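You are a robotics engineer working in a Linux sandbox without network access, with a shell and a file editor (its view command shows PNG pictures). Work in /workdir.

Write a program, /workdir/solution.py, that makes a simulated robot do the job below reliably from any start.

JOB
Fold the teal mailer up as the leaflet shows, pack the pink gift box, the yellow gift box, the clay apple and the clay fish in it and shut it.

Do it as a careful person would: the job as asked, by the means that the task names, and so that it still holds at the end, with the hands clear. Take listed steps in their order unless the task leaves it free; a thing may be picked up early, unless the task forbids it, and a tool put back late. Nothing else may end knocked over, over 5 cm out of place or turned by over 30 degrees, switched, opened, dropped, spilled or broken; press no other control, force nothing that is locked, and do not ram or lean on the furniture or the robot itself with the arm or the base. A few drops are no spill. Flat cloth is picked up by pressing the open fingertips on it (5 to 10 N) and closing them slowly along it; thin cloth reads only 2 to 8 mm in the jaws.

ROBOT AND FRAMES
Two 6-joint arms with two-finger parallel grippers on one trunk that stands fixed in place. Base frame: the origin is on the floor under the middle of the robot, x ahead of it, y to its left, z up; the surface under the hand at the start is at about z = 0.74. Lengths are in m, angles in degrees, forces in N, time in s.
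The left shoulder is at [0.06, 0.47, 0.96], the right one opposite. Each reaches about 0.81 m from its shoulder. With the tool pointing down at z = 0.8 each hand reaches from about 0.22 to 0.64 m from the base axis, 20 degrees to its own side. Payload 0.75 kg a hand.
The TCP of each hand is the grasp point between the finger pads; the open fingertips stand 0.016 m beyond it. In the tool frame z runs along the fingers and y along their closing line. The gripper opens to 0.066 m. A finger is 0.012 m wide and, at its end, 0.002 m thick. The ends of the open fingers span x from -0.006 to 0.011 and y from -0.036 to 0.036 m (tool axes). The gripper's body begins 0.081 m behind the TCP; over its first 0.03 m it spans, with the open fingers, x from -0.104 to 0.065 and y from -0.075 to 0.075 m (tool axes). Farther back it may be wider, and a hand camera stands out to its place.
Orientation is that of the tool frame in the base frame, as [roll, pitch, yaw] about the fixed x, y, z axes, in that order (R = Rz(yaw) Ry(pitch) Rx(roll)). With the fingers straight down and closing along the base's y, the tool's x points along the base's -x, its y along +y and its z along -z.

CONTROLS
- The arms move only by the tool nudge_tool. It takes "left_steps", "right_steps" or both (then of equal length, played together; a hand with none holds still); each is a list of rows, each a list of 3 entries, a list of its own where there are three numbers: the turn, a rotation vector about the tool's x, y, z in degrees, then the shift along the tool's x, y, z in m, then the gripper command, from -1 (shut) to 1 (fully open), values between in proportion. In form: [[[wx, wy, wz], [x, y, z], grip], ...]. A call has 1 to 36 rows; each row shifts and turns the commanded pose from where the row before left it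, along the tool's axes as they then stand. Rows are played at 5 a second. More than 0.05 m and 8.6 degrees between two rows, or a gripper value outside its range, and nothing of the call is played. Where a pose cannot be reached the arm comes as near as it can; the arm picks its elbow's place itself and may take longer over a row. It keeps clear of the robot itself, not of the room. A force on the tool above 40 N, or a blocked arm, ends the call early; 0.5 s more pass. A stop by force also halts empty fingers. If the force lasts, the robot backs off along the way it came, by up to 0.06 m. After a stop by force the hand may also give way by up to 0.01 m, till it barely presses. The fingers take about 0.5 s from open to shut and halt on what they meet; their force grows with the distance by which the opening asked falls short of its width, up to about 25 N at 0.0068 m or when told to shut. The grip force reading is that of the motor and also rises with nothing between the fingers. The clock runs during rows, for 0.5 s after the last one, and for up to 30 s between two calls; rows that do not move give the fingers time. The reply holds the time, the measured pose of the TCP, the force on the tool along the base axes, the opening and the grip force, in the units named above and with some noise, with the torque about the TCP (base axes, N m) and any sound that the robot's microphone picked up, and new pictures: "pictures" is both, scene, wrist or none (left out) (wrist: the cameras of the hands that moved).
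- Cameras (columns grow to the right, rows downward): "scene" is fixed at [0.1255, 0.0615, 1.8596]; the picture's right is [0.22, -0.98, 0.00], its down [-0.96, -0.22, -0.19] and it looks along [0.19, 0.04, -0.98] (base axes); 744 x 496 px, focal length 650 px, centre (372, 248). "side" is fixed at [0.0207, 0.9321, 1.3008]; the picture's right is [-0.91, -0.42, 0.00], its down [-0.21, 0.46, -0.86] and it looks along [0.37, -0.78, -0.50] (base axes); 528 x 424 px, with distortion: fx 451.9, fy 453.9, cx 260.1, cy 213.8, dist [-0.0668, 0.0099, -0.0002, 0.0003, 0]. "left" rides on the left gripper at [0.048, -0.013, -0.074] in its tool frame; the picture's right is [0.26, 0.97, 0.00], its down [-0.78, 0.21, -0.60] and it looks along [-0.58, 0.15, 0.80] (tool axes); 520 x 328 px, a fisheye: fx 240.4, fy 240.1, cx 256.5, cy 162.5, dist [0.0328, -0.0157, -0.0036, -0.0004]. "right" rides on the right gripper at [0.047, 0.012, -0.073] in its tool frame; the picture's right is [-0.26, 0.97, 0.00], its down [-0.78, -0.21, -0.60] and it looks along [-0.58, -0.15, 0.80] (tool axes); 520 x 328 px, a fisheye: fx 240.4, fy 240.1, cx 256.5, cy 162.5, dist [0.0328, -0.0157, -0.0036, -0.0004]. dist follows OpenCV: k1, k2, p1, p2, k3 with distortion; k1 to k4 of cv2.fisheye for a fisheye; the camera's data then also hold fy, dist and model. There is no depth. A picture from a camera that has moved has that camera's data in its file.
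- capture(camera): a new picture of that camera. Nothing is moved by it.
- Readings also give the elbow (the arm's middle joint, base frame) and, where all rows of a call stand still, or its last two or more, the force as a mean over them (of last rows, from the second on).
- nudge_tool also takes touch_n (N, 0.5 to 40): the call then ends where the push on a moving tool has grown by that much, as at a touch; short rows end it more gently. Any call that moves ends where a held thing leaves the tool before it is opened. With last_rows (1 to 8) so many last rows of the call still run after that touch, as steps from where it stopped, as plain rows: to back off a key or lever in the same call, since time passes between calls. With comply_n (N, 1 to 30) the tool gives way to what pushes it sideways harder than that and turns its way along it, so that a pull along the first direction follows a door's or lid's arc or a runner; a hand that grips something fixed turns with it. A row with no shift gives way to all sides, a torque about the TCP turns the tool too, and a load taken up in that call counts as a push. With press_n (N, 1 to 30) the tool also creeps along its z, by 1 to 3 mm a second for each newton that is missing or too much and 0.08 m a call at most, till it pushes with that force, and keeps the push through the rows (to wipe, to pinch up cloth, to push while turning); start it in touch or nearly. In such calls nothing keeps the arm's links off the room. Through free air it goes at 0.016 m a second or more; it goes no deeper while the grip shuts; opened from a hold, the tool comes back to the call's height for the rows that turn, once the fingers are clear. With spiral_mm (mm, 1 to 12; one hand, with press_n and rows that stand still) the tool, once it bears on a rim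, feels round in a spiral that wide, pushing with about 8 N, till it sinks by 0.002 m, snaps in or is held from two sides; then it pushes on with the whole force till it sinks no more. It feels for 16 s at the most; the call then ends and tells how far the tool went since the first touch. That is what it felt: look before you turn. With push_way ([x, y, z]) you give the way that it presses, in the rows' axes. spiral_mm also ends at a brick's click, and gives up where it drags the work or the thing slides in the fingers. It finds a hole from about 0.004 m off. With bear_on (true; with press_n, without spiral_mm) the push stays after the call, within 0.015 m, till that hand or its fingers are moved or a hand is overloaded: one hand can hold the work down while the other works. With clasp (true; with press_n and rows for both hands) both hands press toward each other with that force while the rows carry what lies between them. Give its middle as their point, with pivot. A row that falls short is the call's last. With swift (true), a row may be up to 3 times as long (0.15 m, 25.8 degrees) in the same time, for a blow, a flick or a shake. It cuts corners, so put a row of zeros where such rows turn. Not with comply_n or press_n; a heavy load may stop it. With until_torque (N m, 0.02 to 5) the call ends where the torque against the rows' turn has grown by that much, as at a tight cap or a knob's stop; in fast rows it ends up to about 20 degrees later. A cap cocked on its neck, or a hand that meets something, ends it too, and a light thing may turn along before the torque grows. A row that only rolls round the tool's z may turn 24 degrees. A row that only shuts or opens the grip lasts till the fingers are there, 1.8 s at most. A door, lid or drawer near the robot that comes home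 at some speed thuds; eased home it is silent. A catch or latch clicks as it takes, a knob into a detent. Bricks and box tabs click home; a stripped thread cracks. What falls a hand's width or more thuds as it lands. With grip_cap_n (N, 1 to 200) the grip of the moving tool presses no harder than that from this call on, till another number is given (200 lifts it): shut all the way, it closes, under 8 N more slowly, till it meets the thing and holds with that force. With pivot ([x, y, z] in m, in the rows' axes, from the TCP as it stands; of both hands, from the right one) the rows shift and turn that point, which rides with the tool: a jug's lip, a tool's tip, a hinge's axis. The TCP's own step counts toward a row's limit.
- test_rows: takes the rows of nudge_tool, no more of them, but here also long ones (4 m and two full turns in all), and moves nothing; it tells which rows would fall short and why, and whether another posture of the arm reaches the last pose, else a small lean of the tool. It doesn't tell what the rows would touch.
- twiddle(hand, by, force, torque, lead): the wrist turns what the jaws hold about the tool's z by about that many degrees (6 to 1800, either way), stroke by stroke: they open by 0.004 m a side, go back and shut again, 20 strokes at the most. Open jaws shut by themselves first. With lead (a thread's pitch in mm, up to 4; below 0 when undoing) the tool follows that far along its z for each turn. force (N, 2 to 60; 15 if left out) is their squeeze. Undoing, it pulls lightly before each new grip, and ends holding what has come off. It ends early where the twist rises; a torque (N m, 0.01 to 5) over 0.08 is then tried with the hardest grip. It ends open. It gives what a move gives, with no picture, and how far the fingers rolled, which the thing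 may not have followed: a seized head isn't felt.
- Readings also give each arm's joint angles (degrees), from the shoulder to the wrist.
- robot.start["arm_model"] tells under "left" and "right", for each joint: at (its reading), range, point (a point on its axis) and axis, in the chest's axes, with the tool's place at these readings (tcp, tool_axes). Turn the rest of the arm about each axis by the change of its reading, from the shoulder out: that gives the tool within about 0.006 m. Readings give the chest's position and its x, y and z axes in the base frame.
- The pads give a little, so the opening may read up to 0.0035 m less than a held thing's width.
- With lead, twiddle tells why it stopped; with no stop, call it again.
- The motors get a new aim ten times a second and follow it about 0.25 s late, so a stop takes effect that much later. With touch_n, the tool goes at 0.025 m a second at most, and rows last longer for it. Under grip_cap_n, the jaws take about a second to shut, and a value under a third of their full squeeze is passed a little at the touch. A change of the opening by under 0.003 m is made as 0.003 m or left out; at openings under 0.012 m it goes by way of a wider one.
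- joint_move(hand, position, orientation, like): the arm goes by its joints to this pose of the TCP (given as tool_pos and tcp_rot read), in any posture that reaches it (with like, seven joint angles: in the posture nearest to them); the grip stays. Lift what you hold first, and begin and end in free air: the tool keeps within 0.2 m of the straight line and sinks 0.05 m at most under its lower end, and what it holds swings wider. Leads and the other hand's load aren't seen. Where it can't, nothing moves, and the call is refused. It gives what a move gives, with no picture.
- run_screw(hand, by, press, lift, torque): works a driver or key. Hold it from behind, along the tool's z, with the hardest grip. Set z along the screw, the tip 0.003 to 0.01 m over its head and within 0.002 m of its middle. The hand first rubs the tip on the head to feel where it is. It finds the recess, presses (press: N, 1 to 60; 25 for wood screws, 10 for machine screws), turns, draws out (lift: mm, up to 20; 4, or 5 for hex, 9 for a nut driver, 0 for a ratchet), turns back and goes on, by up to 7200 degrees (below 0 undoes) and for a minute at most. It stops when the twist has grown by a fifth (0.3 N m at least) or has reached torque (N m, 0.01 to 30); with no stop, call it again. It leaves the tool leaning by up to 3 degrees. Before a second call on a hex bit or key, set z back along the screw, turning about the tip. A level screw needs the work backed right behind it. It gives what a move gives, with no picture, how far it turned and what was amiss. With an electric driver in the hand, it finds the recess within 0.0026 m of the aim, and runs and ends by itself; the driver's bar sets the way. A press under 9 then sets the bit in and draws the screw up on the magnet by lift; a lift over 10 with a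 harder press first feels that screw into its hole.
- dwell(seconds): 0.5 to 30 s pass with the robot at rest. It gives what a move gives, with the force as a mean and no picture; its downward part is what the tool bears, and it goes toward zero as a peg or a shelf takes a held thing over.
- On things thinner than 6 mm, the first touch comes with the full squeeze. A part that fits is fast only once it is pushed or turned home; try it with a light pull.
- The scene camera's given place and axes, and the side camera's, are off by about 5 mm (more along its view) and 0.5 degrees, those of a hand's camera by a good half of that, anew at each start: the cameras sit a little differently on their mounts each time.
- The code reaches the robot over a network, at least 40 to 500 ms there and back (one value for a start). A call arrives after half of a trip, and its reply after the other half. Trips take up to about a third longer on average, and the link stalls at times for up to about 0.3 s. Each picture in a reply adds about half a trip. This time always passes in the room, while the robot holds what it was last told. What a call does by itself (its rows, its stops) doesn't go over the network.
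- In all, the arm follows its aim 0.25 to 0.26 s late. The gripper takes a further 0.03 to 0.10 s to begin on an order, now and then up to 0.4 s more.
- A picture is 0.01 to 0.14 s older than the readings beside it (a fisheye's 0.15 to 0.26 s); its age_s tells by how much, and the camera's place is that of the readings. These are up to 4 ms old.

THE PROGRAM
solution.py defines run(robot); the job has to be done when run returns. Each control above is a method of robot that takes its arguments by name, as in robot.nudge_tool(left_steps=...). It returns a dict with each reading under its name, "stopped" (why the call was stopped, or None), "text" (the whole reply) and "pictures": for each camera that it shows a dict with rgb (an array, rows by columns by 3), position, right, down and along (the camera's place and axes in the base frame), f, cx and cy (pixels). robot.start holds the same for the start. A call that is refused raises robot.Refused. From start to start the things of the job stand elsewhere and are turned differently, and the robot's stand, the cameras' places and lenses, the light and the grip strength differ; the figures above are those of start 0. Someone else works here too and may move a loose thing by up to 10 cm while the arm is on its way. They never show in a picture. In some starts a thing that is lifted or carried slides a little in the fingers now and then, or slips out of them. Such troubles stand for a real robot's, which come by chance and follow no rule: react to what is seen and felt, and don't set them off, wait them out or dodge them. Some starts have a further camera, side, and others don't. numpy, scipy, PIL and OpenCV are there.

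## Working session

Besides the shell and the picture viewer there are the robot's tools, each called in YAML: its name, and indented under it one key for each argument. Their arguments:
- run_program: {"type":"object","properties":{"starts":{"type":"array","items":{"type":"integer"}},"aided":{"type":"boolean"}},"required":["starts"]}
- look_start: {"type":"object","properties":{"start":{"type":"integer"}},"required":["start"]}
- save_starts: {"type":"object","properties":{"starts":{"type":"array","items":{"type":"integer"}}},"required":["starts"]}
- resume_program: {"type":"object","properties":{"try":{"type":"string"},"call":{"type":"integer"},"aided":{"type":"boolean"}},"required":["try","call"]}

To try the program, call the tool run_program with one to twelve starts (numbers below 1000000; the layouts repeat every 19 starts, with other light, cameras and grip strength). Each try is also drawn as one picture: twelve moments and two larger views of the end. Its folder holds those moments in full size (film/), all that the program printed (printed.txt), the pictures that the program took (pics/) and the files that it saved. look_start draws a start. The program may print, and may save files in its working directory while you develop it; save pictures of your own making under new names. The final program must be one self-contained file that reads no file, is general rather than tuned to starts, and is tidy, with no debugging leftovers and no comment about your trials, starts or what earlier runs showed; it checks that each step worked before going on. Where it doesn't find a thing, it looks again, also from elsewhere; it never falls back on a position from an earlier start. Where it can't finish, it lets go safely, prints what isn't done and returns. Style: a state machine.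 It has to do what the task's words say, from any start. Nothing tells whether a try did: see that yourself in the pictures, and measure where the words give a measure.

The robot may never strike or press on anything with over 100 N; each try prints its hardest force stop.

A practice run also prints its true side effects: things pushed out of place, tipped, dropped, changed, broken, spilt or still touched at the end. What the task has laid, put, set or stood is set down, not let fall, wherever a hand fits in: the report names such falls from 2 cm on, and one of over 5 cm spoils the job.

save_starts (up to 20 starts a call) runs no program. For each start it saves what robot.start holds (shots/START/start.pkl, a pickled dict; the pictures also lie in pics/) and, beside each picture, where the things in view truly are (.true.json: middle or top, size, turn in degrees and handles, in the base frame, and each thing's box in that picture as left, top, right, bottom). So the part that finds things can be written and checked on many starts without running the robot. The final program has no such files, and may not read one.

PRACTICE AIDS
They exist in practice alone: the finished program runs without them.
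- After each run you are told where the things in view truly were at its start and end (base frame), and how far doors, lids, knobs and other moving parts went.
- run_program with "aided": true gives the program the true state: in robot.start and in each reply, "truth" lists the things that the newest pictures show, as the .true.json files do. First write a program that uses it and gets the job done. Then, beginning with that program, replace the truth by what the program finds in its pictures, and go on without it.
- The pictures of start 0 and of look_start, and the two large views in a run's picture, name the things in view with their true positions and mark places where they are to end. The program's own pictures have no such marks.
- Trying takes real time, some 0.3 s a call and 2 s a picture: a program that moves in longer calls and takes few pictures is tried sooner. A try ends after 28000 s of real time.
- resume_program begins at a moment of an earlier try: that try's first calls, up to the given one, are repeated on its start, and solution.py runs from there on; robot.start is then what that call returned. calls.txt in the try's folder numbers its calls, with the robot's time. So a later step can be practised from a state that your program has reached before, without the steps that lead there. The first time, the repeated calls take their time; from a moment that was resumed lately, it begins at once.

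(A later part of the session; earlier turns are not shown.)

```bash
cd /workdir; cat src/c_watching.py src/d_carrying.py
```

```text
# ---------------------------------------------------------------- looking

AHEAD = Frame.on_table(0, 0, -90)        # the axes of a mailer that squarely faces the robot
ASIDE = vec(240, -20, 130)               # where a hand can turn freely beside the mailer
NO_PUSH = np.zeros(3)
WATCHING = Way(vec(240, -30, 180), about_z(8) @ tool(90, 48, 180), OPEN, NO_PUSH)
BEHIND = Way(vec(235, 85, 150), about_z(34) @ tool(90, 55, 180), OPEN, NO_PUSH)
ABOVE = Way(vec(230, -30, 225), about_z(15) @ tool(90, 70, 180), OPEN, NO_PUSH)
GAUGING = [Way(vec(200, -10, 230), tool(180, 22, 180)), Way(vec(250, 0, 110), tool(180, 52, 180)),
           Way(vec(160, 40, 120), tool(235, 10, 225)), Way(vec(160, -40, 140), tool(140, 4, 140)),
           Way(vec(140, -60, 110), tool(70, 16, 140)), BEHIND, WATCHING]
LOOKOUTS = [Way(vec(480, 310, 240), tool(90), OPEN, NO_PUSH), Way(vec(330, 400, 260), tool(90, 15, 90), OPEN, NO_PUSH),
            Way(vec(170, 330, 290), tool(90, 15, 90), OPEN, NO_PUSH)]
CAMERAS = {"right": 1, "left": -1, "scene": None}
SCENE_ERRORS = vec(5, 5, 10, 0.5, 0.5, 0.5)                                 # likely sizes, as true_pose takes them
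ARM_ERRORS = vec(3, 3, 6, 0.3, 0.3, 0.3, 0.7, 0.7, 0.7, 4, 2, 4, 3, 3, 2)
LOOSE = {"front": 2, "back": 3, "lid": 3, "tuck": 2, "left wing": 2, "right wing": 2}


def mirrored(way, side):
    """A way that is written for the right side of the mailer, for that side or the left one."""
    flip = vec(side, 1, 1)
    return Way(None if way.tip is None else way.tip * flip,
               None if way.axes is None else way.axes * flip[:, None] * vec(1, side, 1),
               way.grip, None if way.push is None else way.push * flip)


def true_pose(view, errors):
    """Where a camera truly was, given the errors of its mount and, on a hand, of the arm's joints and base."""
    pose = view.given @ Frame(errors[:3], turn(errors[3:6]))
    if view.arm is None:
        return pose
    true, read = view.arm.chain(view.joints + errors[6:12])[0], view.arm.chain(view.joints)[0]
    return Frame(errors[12:]) @ true @ read.inverse() @ pose


class Watcher(Hands):
    """Keeps track of the mailer's place and folds, and of what the arms' and cameras' data are off by."""

    def __init__(self, robot):
        super().__init__(robot)
        self.errors = dict.fromkeys(CAMERAS, np.zeros(len(ARM_ERRORS)))
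        self.shape, self.things, self.latched, self.packed = None, {}, set(), set()
        self.expected = {}               # for the folds being worked: the least, the likely and the largest angle

    @property
    def mailer(self):
        return self.shape.mailer

    @property
    def folds(self):
        return {name: self.shape.folds.get(name, 0.0) for name in PANELS}

    @property
    def stance(self):
        """A place near the mailer's, square to the robot, which both hands can look at."""
        x, y, _ = self.mailer.origin
        return Frame.on_table(np.clip(x, 350, 390), np.clip(y * 0.7, -110, 110), -90)

    def assume(self, folds):
        self.shape = Shape(self.mailer, {**self.folds, **folds})

    def go(self, frame, ways, **options):
        if not self.move(frame, ways, **options):
            raise Stopped(self.reply["stopped"] or "a pose was out of reach")

    def both(self, frame, ways, **options):
        """Moves the hands as each other's mirror image."""
        self.go(frame, {side: [mirrored(way, side) for way in ways] for side in SIDES}, **options)

    def view(self, camera):
        view = View(self.robot.capture(camera=camera)["pictures"][camera])
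        view.camera, view.arm = camera, self.arms.get(CAMERAS[camera])
        view.joints = view.arm and view.arm.joints
        view.pose = true_pose(view, self.errors[camera])
        return view

    def calibrate(self, views):
        """Finds what the arms and cameras are off by from views of the flat blank; tells how well they fit."""
        def split(values):
            parts = np.split(values, np.cumsum([3, len(ARM_ERRORS), len(ARM_ERRORS)]))
            return self.shape.changed(dict(zip(("x", "y", "yaw"), parts[0]))), dict(zip(CAMERAS, parts[1:]))

        def arrange(values):
            shape, errors = split(values)
            return shape, [true_pose(view, errors[view.camera]) for view in views]

        spreads = np.r_[15, 15, 2, ARM_ERRORS, ARM_ERRORS, SCENE_ERRORS]
        values, good = fit_edges(views, arrange, spreads, (36, 26, 18, 12, 8, 5, 3, 3))
        self.shape, self.errors = split(values)
        for arm in self.arms.values():
            _, offsets, arm.shift = np.split(self.errors[arm.name], [6, 12])
            arm.aim, arm.offsets = arm.aim + offsets - arm.offsets, offsets
        return good

    def gauge(self):
        """Takes pictures of the flat blank from many poses of the hands, and calibrates by them."""
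        views = []
        for way in GAUGING:
            self.both(self.stance, [way], by_joints=True)
            views += [self.view("right"), self.view("left")]
        views.append(self.view("scene"))
        self.shape = search(views[-1], self.shape, range(-30, 31, 6), 120)
        return self.calibrate(views)

    def locate(self, views):
        """Finds the mailer again in views, of which the scene camera's is the last."""
        scene, ranges = views[-1], {name: (low, high) for name, (low, _, high) in self.expected.items()}
        worked = Shape(self.mailer, {**self.folds, **{name: mid for name, (_, mid, _) in self.expected.items()}})
        fits = []
        for moved, guess in product((False, True), (worked, self.shape) if ranges else (worked,)):
            fits.append(follow(views, search(scene, guess, range(-60, 61, 6), 140) if moved else guess, LOOSE, ranges))
            if scene.misfit(fits[-1]) < 0.04:
                break
        self.shape, self.expected = min(fits, key=lambda fit: sum(view.misfit(fit) for view in views)), {}

    def look(self):
        """Looks at the mailer from both sides and from the top; after a fold, from further places that show it."""
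        views = []
        for way in [ABOVE] * ("tuck" in self.expected) + [BEHIND] * bool(self.expected) + [WATCHING]:
            self.both(self.stance, [way], by_joints=True)
            if self.adrift:
                self.realign()
            views += [self.view("right"), self.view("left")]
        self.locate(views + [self.view("scene")])

    def found(self, name, at):
        """Notes where a thing was seen, if it was: on the table, or within the walls of the finished mailer."""
        if at and len(self.latched) == 2 and np.all(np.abs(self.mailer.local(at.place)[:2]) < (75, 48)):
            self.packed.add(name)
        elif at:
            self.things[name] = at
        return bool(at)

    def seek(self, names):
        """Looks all over the table for things, from further places while one of them is missing."""
        for way in LOOKOUTS:
            self.both(AHEAD, [way], by_joints=True)
            for camera, side in reversed(CAMERAS.items()):
                view = self.view(camera)
                area = ((480, 0), (280, 590)) if side is None else ((450, view.pose.origin[1]), (250, 240))
                names = [name for name in names if not self.found(name, view.spot(name, *area))]
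                if not names:
                    return
        raise Trouble(f"the {names[0]} is nowhere to be seen")


# ---------------------------------------------------------------- carrying

GROUND = Frame.on_table(0, 0, 0)
HAND_CORNERS = np.array([(x, y, z) for xs, ys, zs in (
    ((-32, 22), (-75, 75), (-81,)), ((-104, 65), (-25, 25), (-81, -120)), ((-30, 30), (-32, 32), (-215,)))
    for x in xs for y in ys for z in zs]) - TIP
STAND_EDGE, STAND_TOP = 200.0, 110.0     # the hands keep ahead of the robot's stand or above it
GRIP_HEIGHT, CARRY, HOVER, OVER_WALL, TRAVEL = 4.0, 42.0, 70.0, 88.0, 125.0     # heights of the fingertips
GENTLE_GRIP, FULL_GRIP = 5.0, 200.0
WORK_ZONE = 360.0                        # the things lie farther out than this while the mailer is folded
PARKING = [(x, y) for y in (410, 460) for x in (390, 320, 460)]
DRAG_SPOTS = [(u * su, v * sv) for u, v in ((122, 0), (115, 84), (65, 88), (0, 88), (50, 0))
              for su in SIDES for sv in ENDS] + [(u, 170) for u in (-55, 0, 55)]

Grasp = namedtuple("Grasp", "twist lean")
Grasp.__doc__ = "The angle from a thing's length to the hand's camera block, and the fingers' lean toward that block."
Slot = namedtuple("Slot", "u v twist lean")
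SLOTS = {
    "pink gift box": Slot(25, 28, 90, -20),
    "yellow gift box": Slot(25, -19, 90, 0),
    "clay apple": Slot(-34, 29, 0, -20),
    "clay fish": Slot(-34, -18, 0, 0),
}


def hand_for(name):
    return int(np.sign(SLOTS[name].u))


def is_round(name):
    return THINGS[name].length < 1.15 * THINGS[name].width


def parking_grasps(name):
    twists = range(0, 360, 30) if is_round(name) else range(0, 360, 90) if THINGS[name].square else \
        [twist + off for twist in (0, 180) for off in (0, -30, 30)]
    return [Grasp(twist, lean) for twist in twists for lean in (0, 15, -15, 25, -25, 35, -35)]


def packing_grasps(name):
    slot = SLOTS[name]
    return [Grasp(slot.twist + twist, slot.lean) for twist in range(0, 360, 30 if is_round(name) else 180)]


def grasp_axes(grasp, at):
    return tool(at.heading + grasp.twist, grasp.lean, at.heading + grasp.twist)


def over(at, height):
    return vec(*at.place[:2], height)


class Carrier(Watcher):
    """The moves that carry the four things and slide the flat blank."""

    def __init__(self, robot):
        super().__init__(robot)
        self.lag, self.held = dict.fromkeys(SIDES, 11.0), None

    def effort(self, name, grasp, at):
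        """How awkward it is to hold a thing this way where `at` says; infinite if the hand cannot."""
        arm, axes = self.arms[hand_for(name)], grasp_axes(grasp, at)
        corners = Frame(over(at, GRIP_HEIGHT), axes)(HAND_CORNERS)
        postures = [arm.joints_for(GROUND(over(at, height)), axes, NEUTRAL) for height in (GRIP_HEIGHT, TRAVEL)]
        if any(q is None or q[1] > 66 or abs(q[3]) > 100 or q[4] < 15 or abs(q[5]) > 160 for q in postures) \
                or np.any((corners[:, 0] < STAND_EDGE) & (corners[:, 2] < STAND_TOP)):
            return np.inf
        fingers = at.place[:2] + np.outer((-38, 38), axes[:2, 1])
        crowding = sum(np.maximum(48 - np.linalg.norm(fingers - other.place[:2], axis=1), 0).sum()
                       for other_name, other in self.things.items() if other_name != name)
        askew = 0 if is_round(name) else abs(wrap(grasp.twist, 90))
        return abs(grasp.lean) + askew + 0.1 * abs(postures[0][5]) + 4 * crowding \
            + 0.3 * max(corners[:, 0].max() - 520, 0)

    def easiest(self, name, grasps, at):
        efforts = [self.effort(name, grasp, at) for grasp in grasps]
        return grasps[int(np.argmin(efforts))] if np.isfinite(min(efforts)) else None

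    def hover(self, name, grasps):
        """Brings a hand over a thing, until its camera confirms the place; gives the grasp and its axes."""
        side = hand_for(name)
        for _ in range(4):
            before = self.things.pop(name)
            grasp = self.easiest(name, grasps, before)
            if grasp is None:
                raise Stopped(f"the {name} is out of reach")
            above = Way(over(before, TRAVEL), grasp_axes(grasp, before), OPEN, NO_PUSH)
            self.go(GROUND, {side: [above]}, by_joints=True)
            self.go(GROUND, {side: [Way(over(before, HOVER)), Way()]})
            at = self.view(SIDES[side]).spot(name, before.place[:2], (140, 140), cell=1.0)
            if at is None:
                raise Stopped(f"the {name} is not where it was")
            twisted = 0 if is_round(name) else wrap(at.heading - before.heading, 180)
            self.things[name] = at = at._replace(heading=before.heading + twisted)
            if np.linalg.norm(at.place - before.place) < 15 and abs(twisted) < 15:
                return grasp, grasp_axes(grasp, at)
        raise Stopped(f"the {name} does not lie still")

    def pick(self, name, grasps):
        """Takes a thing gently and lifts it; gives the grasp."""
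        side = hand_for(name)
        grasp, axes = self.hover(name, grasps)
        at = self.things.pop(name)
        self.go(GROUND, {side: [Way(over(at, 32), axes), Way(over(at, 14)), Way()]}, step=12)
        if GROUND.local(self.arms[side].pose.origin)[2] > 18:
            raise Stopped(f"the fingers came down on the {name}")
        self.go(GROUND, {side: [Way(over(at, GRIP_HEIGHT)), Way()]}, step=5)
        self.go(GROUND, {side: [Way(grip=SHUT)] + [Way()] * 5}, grip_cap_n=GENTLE_GRIP)
        self.held = name
        self.check_hold()
        self.go(GROUND, {side: [Way(over(at, CARRY)), Way()]}, step=12)
        self.check_hold()
        return grasp

    def check_hold(self):
        name, thing = self.held, THINGS[self.held]
        if not thing.width - 14 < self.arms[hand_for(name)].width < thing.length + 7:
            self.held = None
            raise Stopped(f"the {name} is not in the fingers")

    def set_down(self, frame, tip):
        """Lowers the held thing until it stands, lets go and rises again."""
        side = hand_for(self.held)
        self.go(frame, {side: [Way(tip + 26 * UP)]}, step=15)
        self.check_hold()
        for height, force in ((12, 0), (6, 0), (0, 1.5)):
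            self.go(frame, {side: [Way(tip + height * UP, push=-force * UP), Way(), Way()]}, step=4)
            if frame.local(self.arms[side].pose.origin)[2] > tip[2] + height + 5.5:
                break
        self.held = None
        self.arms[side].grip = opening(min(self.arms[side].width + 11, FULL_OPENING))
        self.go(frame, {side: [Way()] * 4}, grip_cap_n=FULL_GRIP)
        self.go(frame, {side: [Way(tip + 40 * UP, push=NO_PUSH), Way(vec(*tip[:2], TRAVEL))]}, step=20)

    def park(self, name):
        """Moves a thing out of the hands' way, to where it is easily taken for packing."""
        side = hand_for(name)
        grasp = self.pick(name, parking_grasps(name))
        places = [Sighting(GROUND(vec(x, -side * y, 0)), way) for x, y in PARKING for way in range(0, 360, 30)]

        def cost(at):
            nearest = min((np.linalg.norm(other.place - at.place) for other in self.things.values()), default=np.inf)
            return self.effort(name, grasp, at) + 10 * max(100 - nearest, 0) + 0.3 * abs(at.place[1]) \
                + min(self.effort(name, later, at) for later in packing_grasps(name))

        at = min(places, key=cost)
        self.go(GROUND, {side: [Way(over(at, CARRY), grasp_axes(grasp, at))]}, step=20, by_joints=True)
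        self.set_down(GROUND, over(at, GRIP_HEIGHT))
        self.found(name, self.view(SIDES[side]).spot(name, at.place[:2], (140, 140), cell=1.0))

    def pack(self, name):
        """Sets a thing on its place in the mailer."""
        side, slot = hand_for(name), SLOTS[name]
        beside = vec(side * 190, slot.v - 10, 0)
        self.pick(name, packing_grasps(name))
        self.go(self.mailer, {side: [Way(beside + CARRY * UP, tool(270, slot.lean, 270))]}, step=20, by_joints=True)
        self.check_hold()
        self.go(self.mailer, {side: [Way(vec(side * 150, beside[1], OVER_WALL)), Way(vec(slot.u, slot.v, OVER_WALL)),
                                     Way()]}, step=15)
        self.set_down(self.mailer, vec(slot.u, slot.v, BOARD + GRIP_HEIGHT))
        self.found(name, self.view(SIDES[side]).spot(name, self.mailer.origin[:2], (100, 110), BOARD, cell=1.0))
        self.go(self.mailer, {side: [Way(vec(side * ASIDE[0], beside[1], TRAVEL))]})
        self.look()

    def slide_blank(self, goal):
        """Slides the blank toward a place with a fingertip of each hand; these lag, so they go a little far."""
        start, flat = self.mailer, self.folds["back"] < 10
        twist, shift = np.clip(wrap(goal.yaw - start.yaw), -40, 40), goal.origin - start.origin
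        stages = [Frame.on_table(*(start.origin + shift * share)[:2], start.yaw + twist * share)
                  for share in np.linspace(0, 1, 6)]
        axes = {side: AHEAD.axes @ mirrored(Way(axes=tool(90 if flat else 0, 30, 180)), side).axes for side in SIDES}

        def leverage(side, spot):
            track = np.array([stage(spot) for stage in stages])
            if track[:, 0].min() < 280 or any(self.arms[side].joints_for(tip, axes[side], NEUTRAL) is None
                                              for tip in [*track, track[-1] + vec(20, 0, 0)]):
                return -np.inf
            return np.min([-side * (tip - stage.origin)[1] for tip, stage in zip(track, stages)])

        choice = [vec(u, v, BOARD) for u, v in DRAG_SPOTS if flat or v == 0]
        spots = {side: max(choice, key=lambda spot: leverage(side, spot)) for side in SIDES}
        drifts = {side: stages[-1](spot) - start(spot) for side, spot in spots.items()}
        ahead = {side: drift / max(np.linalg.norm(drift), 6) for side, drift in drifts.items()}

        def tip(side, stage, height=0.0, force=0.0, pull=0.0):
            lead = ahead[side] * self.lag[side] * (stage is not start)
            return Way(stage(spots[side]) + lead + height * UP, axes[side], SHUT, force * (pull * ahead[side] - UP))

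        def play(*ways, **options):
            self.go(Frame(), {side: [tip(side, *way) for way in ways] for side in SIDES}, **options)

        play((start, 110), by_joints=True)
        play((start, 11), step=20)
        play((start, 0, 3), (start, 0, 8), (start, 0, 8), step=3)
        play(*[(stage, 0, 8, 0.3) for stage in stages], (stages[-1], 0, 8), (stages[-1], 0, 8), step=6)
        play((stages[-1], 5), (stages[-1], 110), step=20)
        self.shape = Shape(stages[-1], self.folds)
        self.look()
        for side, spot in spots.items():
            self.lag[side] = np.clip(self.lag[side] + 0.6 * (stages[-1](spot) - self.mailer(spot)) @ ahead[side], 0, 25)
```

```bash
cd /workdir; cat src/e_folding.py
```

```text
# ---------------------------------------------------------------- folding

NEAR_PLACE = Frame.on_table(383, -92, -90)   # here the flat lid stays clear of the leaflet
WORK_PLACE = Frame.on_table(390, 0, -90)     # here the hands stay clear of the robot's stand
WALL_HOLD = vec(-46, -WALL_HINGE, 9)     # where the holding hand clamps the front wall
WALL_HOLD_AXES = tool(180, 12, 0)
BASE_HOLD = Way(vec(5, -20, 4), tool(0, 36, 0), opening(50))
FRONT_HOLD = Way(vec(10, -86, 4), to_front(5) @ tool(0, 22, 0), opening(24))     # presses the flat front wall down


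def finger_at(point, axes, width, toward, push=NO_PUSH):
    """The way that puts the tip of the finger which lies farther `toward` on a point."""
    across = axes[:, 1] * np.sign(axes[:, 1] @ heading(toward))
    return Way(point - across * width / 2, axes, opening(width), push)


def on_panel(name, u, v, folds):
    """A point on the outer face of a panel, and the panel's axes."""
    frame = panel_frames(folds)[name]
    return frame(vec(u, v, 0)), frame.axes


def swung(point, angle, end=1):
    """Where a point of the flat blank goes as all behind the back wall's hinge, or the front wall's, turns up."""
    hinge = vec(0, end * WALL_HINGE, BOARD / 2)
    return hinge + to_front(angle) @ (point - hinge)


def behind_wing(angle, u, force=0, under=None, end=1):
    """The way that lays one finger behind the wing, with the lid swung up by `angle`."""
    normal = to_front(angle) @ UP
    axes = tool(90, 50, 180) @ about_z(-min(angle, 100))
    under = 12 * max(0, 1 - angle / 90) if under is None else under
    tip = swung(vec(u, WALL_HINGE + 128, 0), angle, end) - normal * under + axes[:, 1] * FULL_OPENING / 2
    return Way(tip, axes, OPEN, normal * force)


def on_inner_wall(outer, top, inner, distance):
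    """A point just off the right inner wall's outer face, `distance` from its crease, and the way it gives."""
    point, axes = on_panel("right inner", INNER_HINGE + distance, -3,
                           {"right outer": outer, "right top": top, "right inner": inner})
    return point - axes[:, 2], axes[:, 2]


def astride(u, z, width=None, push=NO_PUSH):
    """The way that holds the fingers across a side wall; they are shut if no width is given."""
    return Way(vec(u, -3, z), to_front(20) @ tool(270), SHUT if width is None else opening(width), push)


class Folder(Carrier):
    """The folding moves. Each is written for the right hand at work on the right side, the left one holding."""

    def off(self, place, reach, twist):
        """Whether the mailer is farther from a place than this, or more turned."""
        return np.any(np.abs(self.mailer.origin - place.origin)[:2] > reach) \
            or abs(wrap(self.mailer.yaw - place.yaw)) > twist

    def act(self, side, work=None, hold=None, **options):
        paths = {s: [mirrored(way, side) for way in ways] for s, ways in ((side, work), (-side, hold)) if ways}
        self.go(self.mailer, paths, **options)

    def squeeze(self, side, work, hold=None, **options):
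        """Like act, for closing the fingers on card that gives way, which the robot may take for a lost hold."""
        for _ in range(4):
            try:
                return self.act(side, work, hold, **options)
            except Stopped:
                if not self.lost_hold:
                    raise
                self.act(side, hold=[Way()])
        raise Stopped("the fingers found no hold")

    def where(self, side):
        """Where the fingertips of one hand are, as on the right side of the mailer."""
        return self.mailer.local(self.arms[side].pose.origin) * vec(side, 1, 1)

    def aside(self, side, work=None, hold=None):
        """Turns the hands, beside the mailer, into the poses that these ways have."""
        self.act(side, work and [Way(ASIDE, work.axes, work.grip, NO_PUSH)],
                 hold and [Way(ASIDE * vec(-1, 1, 1), hold.axes, hold.grip, NO_PUSH)], by_joints=True)

    def hold_down(self, side, way, force, work=None):
        """Sets the holding hand down, and presses from where it has truly come to rest."""
        over = way.tip + vec(0, -6, 95)
        self.act(side, hold=[Way(over, way.axes, way.grip)])
        self.act(side, work, [Way(way.tip + 11 * UP)], step=20)
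        self.act(side, hold=[Way(way.tip, push=-5 * UP)], step=2.5)
        arm = self.arms[-side]
        arm.aim = arm.joints + arm.offsets
        self.act(side, hold=[Way(push=-force * UP * 0.7), Way(push=-force * UP), Way()])

    def let_go(self, side, work=None):
        """Takes the holding hand up and aside."""
        at = self.mailer.local(self.arms[-side].goal.origin) * vec(side, 1, 1)
        self.act(side, work, [Way(at + 6 * UP, push=NO_PUSH), Way(at + vec(-10, -6, 95)), Way(ASIDE * vec(-1, 1, 1))])

    def hold_wall(self, side, work=None):
        """Holds the mailer down by its front wall, which the fingers clamp upright."""
        holding = Way(WALL_HOLD + vec(0, -6, 91), WALL_HOLD_AXES, opening(60))
        self.aside(side, work and work[0], holding)
        self.act(side, hold=[holding])
        self.act(side, work, [Way(WALL_HOLD + vec(0, -4, 31)), Way(WALL_HOLD + 24 * UP)], step=20)
        self.act(side, hold=[Way(grip=opening(width)) for width in (45, 30, 18, 12, 12)] + [Way(WALL_HOLD)], step=8)
        self.act(side, hold=[Way(grip=opening(width)) for width in (6, 0, 0)])
        self.act(side, hold=[Way(push=-force * UP) for force in (8, 15, 22, 22)])

    def release_wall(self, side):
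        self.act(side, hold=[Way(push=NO_PUSH), Way(grip=opening(14)), Way(), Way(), Way(WALL_HOLD + 24 * UP),
                             Way(grip=opening(40))])
        self.let_go(side)

    def leave_wall(self, side):
        """Takes the working hand aside, and slides the mailer back to the working place before letting it go."""
        self.act(side, [Way(ASIDE)], [Way(push=NO_PUSH)])
        if self.off(WORK_PLACE, 6, 2):
            self.shape = Shape(WORK_PLACE, self.folds)
            self.act(side, hold=[Way(WALL_HOLD + UP, WALL_HOLD_AXES), Way(), Way()], step=4, swing=2)
        self.release_wall(side)

    def fetch_back(self, side):
        """Brings a mailer with upright walls back to the working place."""
        self.hold_wall(side)
        self.leave_wall(side)
        self.look()

    def crease_lid(self):
        """Lifts a wing's edge by friction until the lid's crease gives, which leaves a gap under the wing."""
        corner, outward = vec(112, 215.4, 0), heading(71)
        steep = turn(np.cross(UP, outward) * 8) @ tool(161, 28, 161)

        def edge(angle, along=0.0, across=0.0, off=0.0, up=0.0):
            point = swung(corner + outward * off, angle) + UP * (2 + up)
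            return finger_at(point, steep, FULL_OPENING, 71, to_front(angle) @ (UP * across - outward * along))

        self.expected = {"lid": (-3, 11, 40), "back": (-3, 0, 20)}
        self.aside(1, edge(0), BASE_HOLD)
        self.act(1, [edge(0, off=9, up=70)])
        self.hold_down(1, BASE_HOLD, 25, [edge(0, off=9, up=15), edge(0, across=-3, off=9)])
        self.act(1, [edge(0, 0, -3), edge(0, 9, -2), Way(), Way()], [Way(), Way(push=4 * outward - 25 * UP)], step=4)
        self.act(1, [edge(0.5, 9), edge(12, 9, 2), edge(20, 9, 2), edge(37, 8, 2)], step=3)
        self.act(1, [edge(22, 3), edge(14, off=12), edge(14, off=18, up=70)], [Way(push=-20 * UP)], step=8)
        self.let_go(1, [Way(ASIDE)])
        self.look()

    def slip_under_wing(self, holding, force):
        """Holds the blank down, and slips a finger into the gap under the right wing."""
        self.aside(1, behind_wing(0, 155), holding)
        self.hold_down(1, holding, force, [behind_wing(0, 165, under=-70), behind_wing(0, 150, under=-15)])
        self.act(1, [behind_wing(0, 146, under=-4), behind_wing(0, 114, under=-4)], step=8)

    def crease_front(self):
        """With the front wall held down, lifts all the rest by a wing, which leaves a gap under that wall."""
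        self.expected = {"front": (-3, 18, 50), "lid": (-3, 11, 40), "back": (-3, 0, 40)}
        self.slip_under_wing(FRONT_HOLD, 22)
        self.act(1, [behind_wing(4, 104, 1, 2, -1), behind_wing(9, 96, 1, 6, -1)], step=6)
        self.act(1, [behind_wing(angle, 94, 1.5, 8, -1) for angle in (20, 30, 40, 52)], step=10)
        self.wait(4)
        self.act(1, [behind_wing(angle, u, 0, 8, -1) for angle, u in ((40, 98), (25, 106), (12, 125), (10, 175))],
                 step=15)
        self.let_go(1, [behind_wing(10, 175, under=-60, end=-1), Way(ASIDE)])
        self.look()

    def lift_lid(self):
        """Swings the lid up by a wing until the back wall's crease gives."""
        self.expected = {"back": (0, 30, 70), "lid": (-5, 11, 50)}
        self.slip_under_wing(BASE_HOLD, 24)
        self.act(1, [behind_wing(6, 104, 1, 2), behind_wing(14, 96, 2)], step=6)
        self.act(1, [behind_wing(angle, u, 2.5) for angle, u in ((25, 94), (40, 96), (55, 102), (70, 108), (80, 110))],
                 step=8)
        self.act(1, [behind_wing(angle, u) for angle, u in ((65, 112), (50, 115), (35, 170))], step=14)
        self.let_go(1, [Way(ASIDE)])
        self.look()

    def raise_front(self):
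        """Hooks a finger under the front wall's edge, then bends the wall far over so that it stays upright."""
        steep, leaning = to_front(8) @ tool(180, 18, 180), to_front(10) @ tool(180, 35, 180)

        def at(v, z, push=NO_PUSH, axes=steep, width=FULL_OPENING):
            return finger_at(vec(24, v, z), axes, width, 270, push)

        def face(angle, force):
            point, axes = on_panel("front", 24, -WALL_HINGE - 44, {"front": angle})
            return at(point[1], point[2] + 4, force * axes[:, 2], leaning, 26)

        holding = Way(vec(-12, 26, 6), tool(5, 40, 5) @ about_z(-12), opening(28))
        self.expected = {"front": (0, 85, 100), "left front ear": (-45, -5, 10), "right front ear": (-45, -5, 10)}
        self.aside(1, at(0, 0), holding)
        self.act(1, [at(-126, 70)])
        self.hold_down(1, holding, 25, [at(-126, 25), at(-123, 4)])
        self.act(1, [at(-112, 5, vec(0, 1, 0)), at(-104, 16, vec(0, 3, 1)), at(-95, 28, vec(0, 4, 1)),
                     at(-80, 38, vec(0, 4, 1), leaning, 46), at(-61, 44, vec(0, 4, 0), leaning, 26)],
                 [Way(push=vec(0, -3, -25))], step=6)
        self.act(1, [face(105, 5), face(120, 5), face(135, 5), face(150, 7)], step=6)
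        self.wait(10)
        self.act(1, [face(angle, 0) for angle in range(135, 59, -15)], step=12)
        self.let_go(1, [at(-90, 100, axes=leaning, width=26), Way(ASIDE)])
        self.look()

    def raise_back(self):
        """Bends the back wall far over, with a finger behind one of the lid's wings, so that it stays upright."""
        holding = Way(vec(-138, -12, 7), tool(0, 50, 0), OPEN)
        self.expected = {"back": (20, 82, 110), "lid": (-5, 12, 50),
                         "left back ear": (-45, -10, 20), "right back ear": (-45, -10, 20)}
        self.aside(1, behind_wing(25, 0), holding)
        self.hold_down(1, holding, 28, [behind_wing(25, 170), behind_wing(25, 105)])
        self.act(1, [behind_wing(angle, 94, 2.5) for angle in (45, 60, 75, 90, 105, 120, 132, 143, 154)], step=8)
        self.wait(10)
        self.act(1, [behind_wing(angle, u) for angle, u in ((135, 95), (120, 100), (100, 110), (80, 118), (74, 170))],
                 step=12)
        self.let_go(1, [Way(ASIDE)])
        self.look()

    def fold_ears(self, side):
        """Swings the two ears of one side far in, so that they stay square to their walls."""
        def ear(end, angle, force=0, r=44, z=14):
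            along, normal = vec(cosd(angle), -end * sind(angle), 0), vec(sind(angle), end * cosd(angle), 0)
            poses = ((151, 45, 195), (88, 50, 168)) if end > 0 else ((124, 48, 163), (150, 42, 168))
            axes = tool(*(np.interp(angle, (0, 148), pair) for pair in zip(*poses)))
            return Way(vec(EAR_HINGE, 60 * end, z) + along * r + normal * 5, axes, SHUT, -normal * force)

        self.expected = {"front": (55, 78, 100), "back": (55, 78, 100),
                         **{f"{SIDES[side]} {end} ear": (-30, 90, 130) for end in ENDS.values()}}
        self.hold_wall(side, [ear(1, -30, r=110, z=60)])
        for end in (1, -1):
            self.act(side, [ear(end, 0, r=72, z=25), ear(end, -32, r=68), ear(end, -32)], step=20)
            self.act(side, [ear(end, angle, 2.5) for angle in (-15, 0, 20, 40, 60, 80, 100, 120, 135, 148)], step=8)
            self.wait(8)
            self.act(side, [ear(end, angle) for angle in (120, 95, 70)] + [ear(end, 40, r=90, z=30)], step=15)
        self.leave_wall(side)
        self.look()

    def set_back_wall(self, side):
        """Nudges the back wall upright again, which the ears have pushed out."""
        self.aside(side, behind_wing(76, 0))
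        self.act(side, [behind_wing(76, 170), behind_wing(76, 105)], step=20)
        self.act(side, [behind_wing(104, 105, 1.5)] + [Way()] * 4, step=8)
        self.act(side, [behind_wing(82, 108), behind_wing(82, 170), Way(ASIDE)], step=20)

    def slip_under_side(self, side):
        """Lifts the held mailer a little, to get a finger under the flat side wall."""
        def flat(u, z):
            return finger_at(vec(u, -3, z), tool(90, 42, 180), FULL_OPENING, 0)

        self.act(side, [flat(250, 40), flat(240, 14)], [Way(push=NO_PUSH), Way(WALL_HOLD + 40 * UP)], step=8)
        self.act(side, [flat(230, 7), flat(196, 7)], step=8)
        self.act(side, hold=[Way(WALL_HOLD)], step=6)
        self.act(side, hold=[Way(push=-force * UP) for force in (8, 15, 22, 22)])

    def bend_side(self, side):
        """Bends a side wall's two outer creases; the second one goes farthest with the wall let back out."""
        def under(outer, top, distance, force, lean, along=0):
            point, normal = on_inner_wall(outer, top, 12, distance)
            return finger_at(point, tool(90, lean, 180), FULL_OPENING, 0, normal * force + about_y(90) @ normal * along)

        name = SIDES[side]
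        raised = self.folds[f"{name} outer"]
        start = under(raised - 18, 0, 22, 0, 42)
        self.expect_side(side, 48, 58, 5)
        self.hold_wall(side)
        self.aside(side, start)
        if raised < 25:
            self.slip_under_side(side)
        else:
            self.act(side, [start._replace(tip=start.tip - 70 * start.axes[:, 2]), start], step=12)
        self.act(side, [under(outer, 14, 22, 2, max(42, 33 + outer / 5)) for outer in (20, 32, 45, 60, 75)
                        if outer > min(raised, 70)], step=6)
        self.act(side, [under(90, 10, 23, 4, 50, 1), under(90, 22, 23, 7, 50, 3), under(90, 38, 21, 7, 50, 3),
                        under(90, 55, 17, 7, 50, 2), under(90, 70, 14, 7, 50, 2)], step=4)
        self.act(side, [under(84, 74, 13, 8, 48, 2), under(76, 84, 13, 8, 45, 2), under(68, 94, 13, 8, 42, 2),
                        under(58, 104, 13, 8, 40, 1), under(48, 114, 13, 8, 38)], step=3)
        self.wait(3)
        self.act(side, [under(48, 87, 13, 0, 40), under(45, 57, 13, 0, 42), Way(vec(150, -3, 110))], step=10)
        self.leave_wall(side)
        self.look()

    def expect_side(self, side, outer, top, inner):
        name, walls = SIDES[side], (75, 88, 92) if self.latched else (55, 80, 92)
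        self.expected = {f"{name} outer": (0, outer, 92), f"{name} top": (0, top, 100),
                         f"{name} inner": (0, inner, 110), "front": walls, "back": walls}

    def roll_side(self, side):
        """Stands the outer wall against the ears and rolls the inner wall over them, down into the mailer."""
        def over(outer, top, inner, distance, force, lean, width=None):
            point, normal = on_inner_wall(outer, top, inner, distance)
            return finger_at(point + vec(1, 0, 0), to_front(20) @ tool(270, lean, 180), width or 102 - point[0],
                             180, normal * force)

        start = over(36, 58, 5, 12, 0, 15, 45)
        self.aside(side, start)
        self.act(side, [Way(vec(185, -3, 95)), start], step=20)
        self.act(side, [over(55, 60, 5, 12, 1, 15, 45), over(75, 63, 6, 13, 2, 15, 45), over(90, 68, 8, 15, 3, 15, 40)],
                 step=6)
        self.act(side, [over(90, 82, 14, 18, 5, 14), over(90, 90, 30, 22, 6, 11), over(90, 90, 55, 26, 5, 6)], step=3)
        self.act(side, [astride(81, 36, 34), astride(80, 10, 36), Way()], step=4)

    def note_latch(self, side):
        """Takes a side wall as finished, and the walls that it holds as upright."""
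        self.latched.add(side)
        self.assume({f"{SIDES[side]} {part}": 90 for part in ("outer", "top", "inner", "front ear", "back ear")})
        self.expected = {"front": (75, 88, 92), "back": (75, 88, 92), "lid": (-25, self.folds["lid"], 25)}

    def seat_tabs(self, side):
        """Pinches the inner wall's foot over the slots and presses the wall home, listening for its two tabs."""
        for way in (astride(83, 10, 26), astride(85, 11, 20), astride(90, 12)):
            self.squeeze(side, [way, Way(), Way(), Way()])
        self.squeeze(side, [Way()] * 4, grip_cap_n=8)
        wall = self.where(side)[0]
        self.squeeze(side, [Way(push=-10 * UP), astride(wall, 8, push=-22 * UP)] + [Way()] * 5)
        if self.clicks >= 2:
            self.note_latch(side)
        self.squeeze(side, [astride(wall, 8), Way()])
        self.act(side, [astride(wall, 10, 30), Way(), Way(), Way()], grip_cap_n=FULL_GRIP)
        self.act(side, [astride(wall, 78, 30)], step=15)
        self.act(side, [astride(wall - 2, 76), Way(), Way(), Way()])
        self.act(side, [astride(wall - 2, 64, push=-3 * UP), Way()], step=2.5)
        self.act(side, [Way(push=-force * UP) for force in (8, 13, 18, 22, 26, 26, 26)])
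        self.act(side, [Way(push=NO_PUSH), astride(wall, 85)], step=15)
        if self.clicks >= 2:
            self.note_latch(side)
        self.leave_wall(side)
        self.look()

    def fold_side(self, side):
        """Makes the double wall of one side."""
        self.clicks = 0
        self.expect_side(side, 90, 90, 90)
        self.hold_wall(side)
        if not self.latched:
            self.set_back_wall(side)
        self.roll_side(side)
        self.seat_tabs(side)

    def seat_side(self, side):
        """Presses home a double wall that stands but has not clicked."""
        self.expect_side(side, 90, 90, 90)
        self.hold_wall(side)
        self.aside(side, astride(0, 0, 44))
        self.act(side, [astride(185, 95, 44), astride(80, 85, 44), astride(80, 10, 36), Way()], step=10)
        self.seat_tabs(side)

    def open_lid(self, side):
        """Bends the lid back, out of the way, with the fingers astride its edge."""
        def front(lid, u=68, gap=0.0, force=0):
            frame = panel_frames({"back": 88, "lid": lid})["lid"]
            axes = tool(90, 50, 180) @ about_z(-90 - 0.6 * lid)
            return finger_at(frame(vec(u, LID_HINGE + 72, BOARD + gap)), axes, FULL_OPENING, 270,
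                             -frame.axes[:, 2] * force)

        start = self.folds["lid"] - 6
        self.expected = {"lid": (-30, -8, 25)}
        self.hold_wall(side)
        self.aside(side, front(start))
        self.act(side, [front(start, 160, 32), front(start, gap=32)], step=20)
        self.act(side, [front(lid, force=3) for lid in np.linspace(start, -30, 4)], step=8)
        self.wait(3)
        self.act(side, [front(-5, gap=28), front(-5, 160, 28)], step=20)
        self.leave_wall(side)
        self.look()
```

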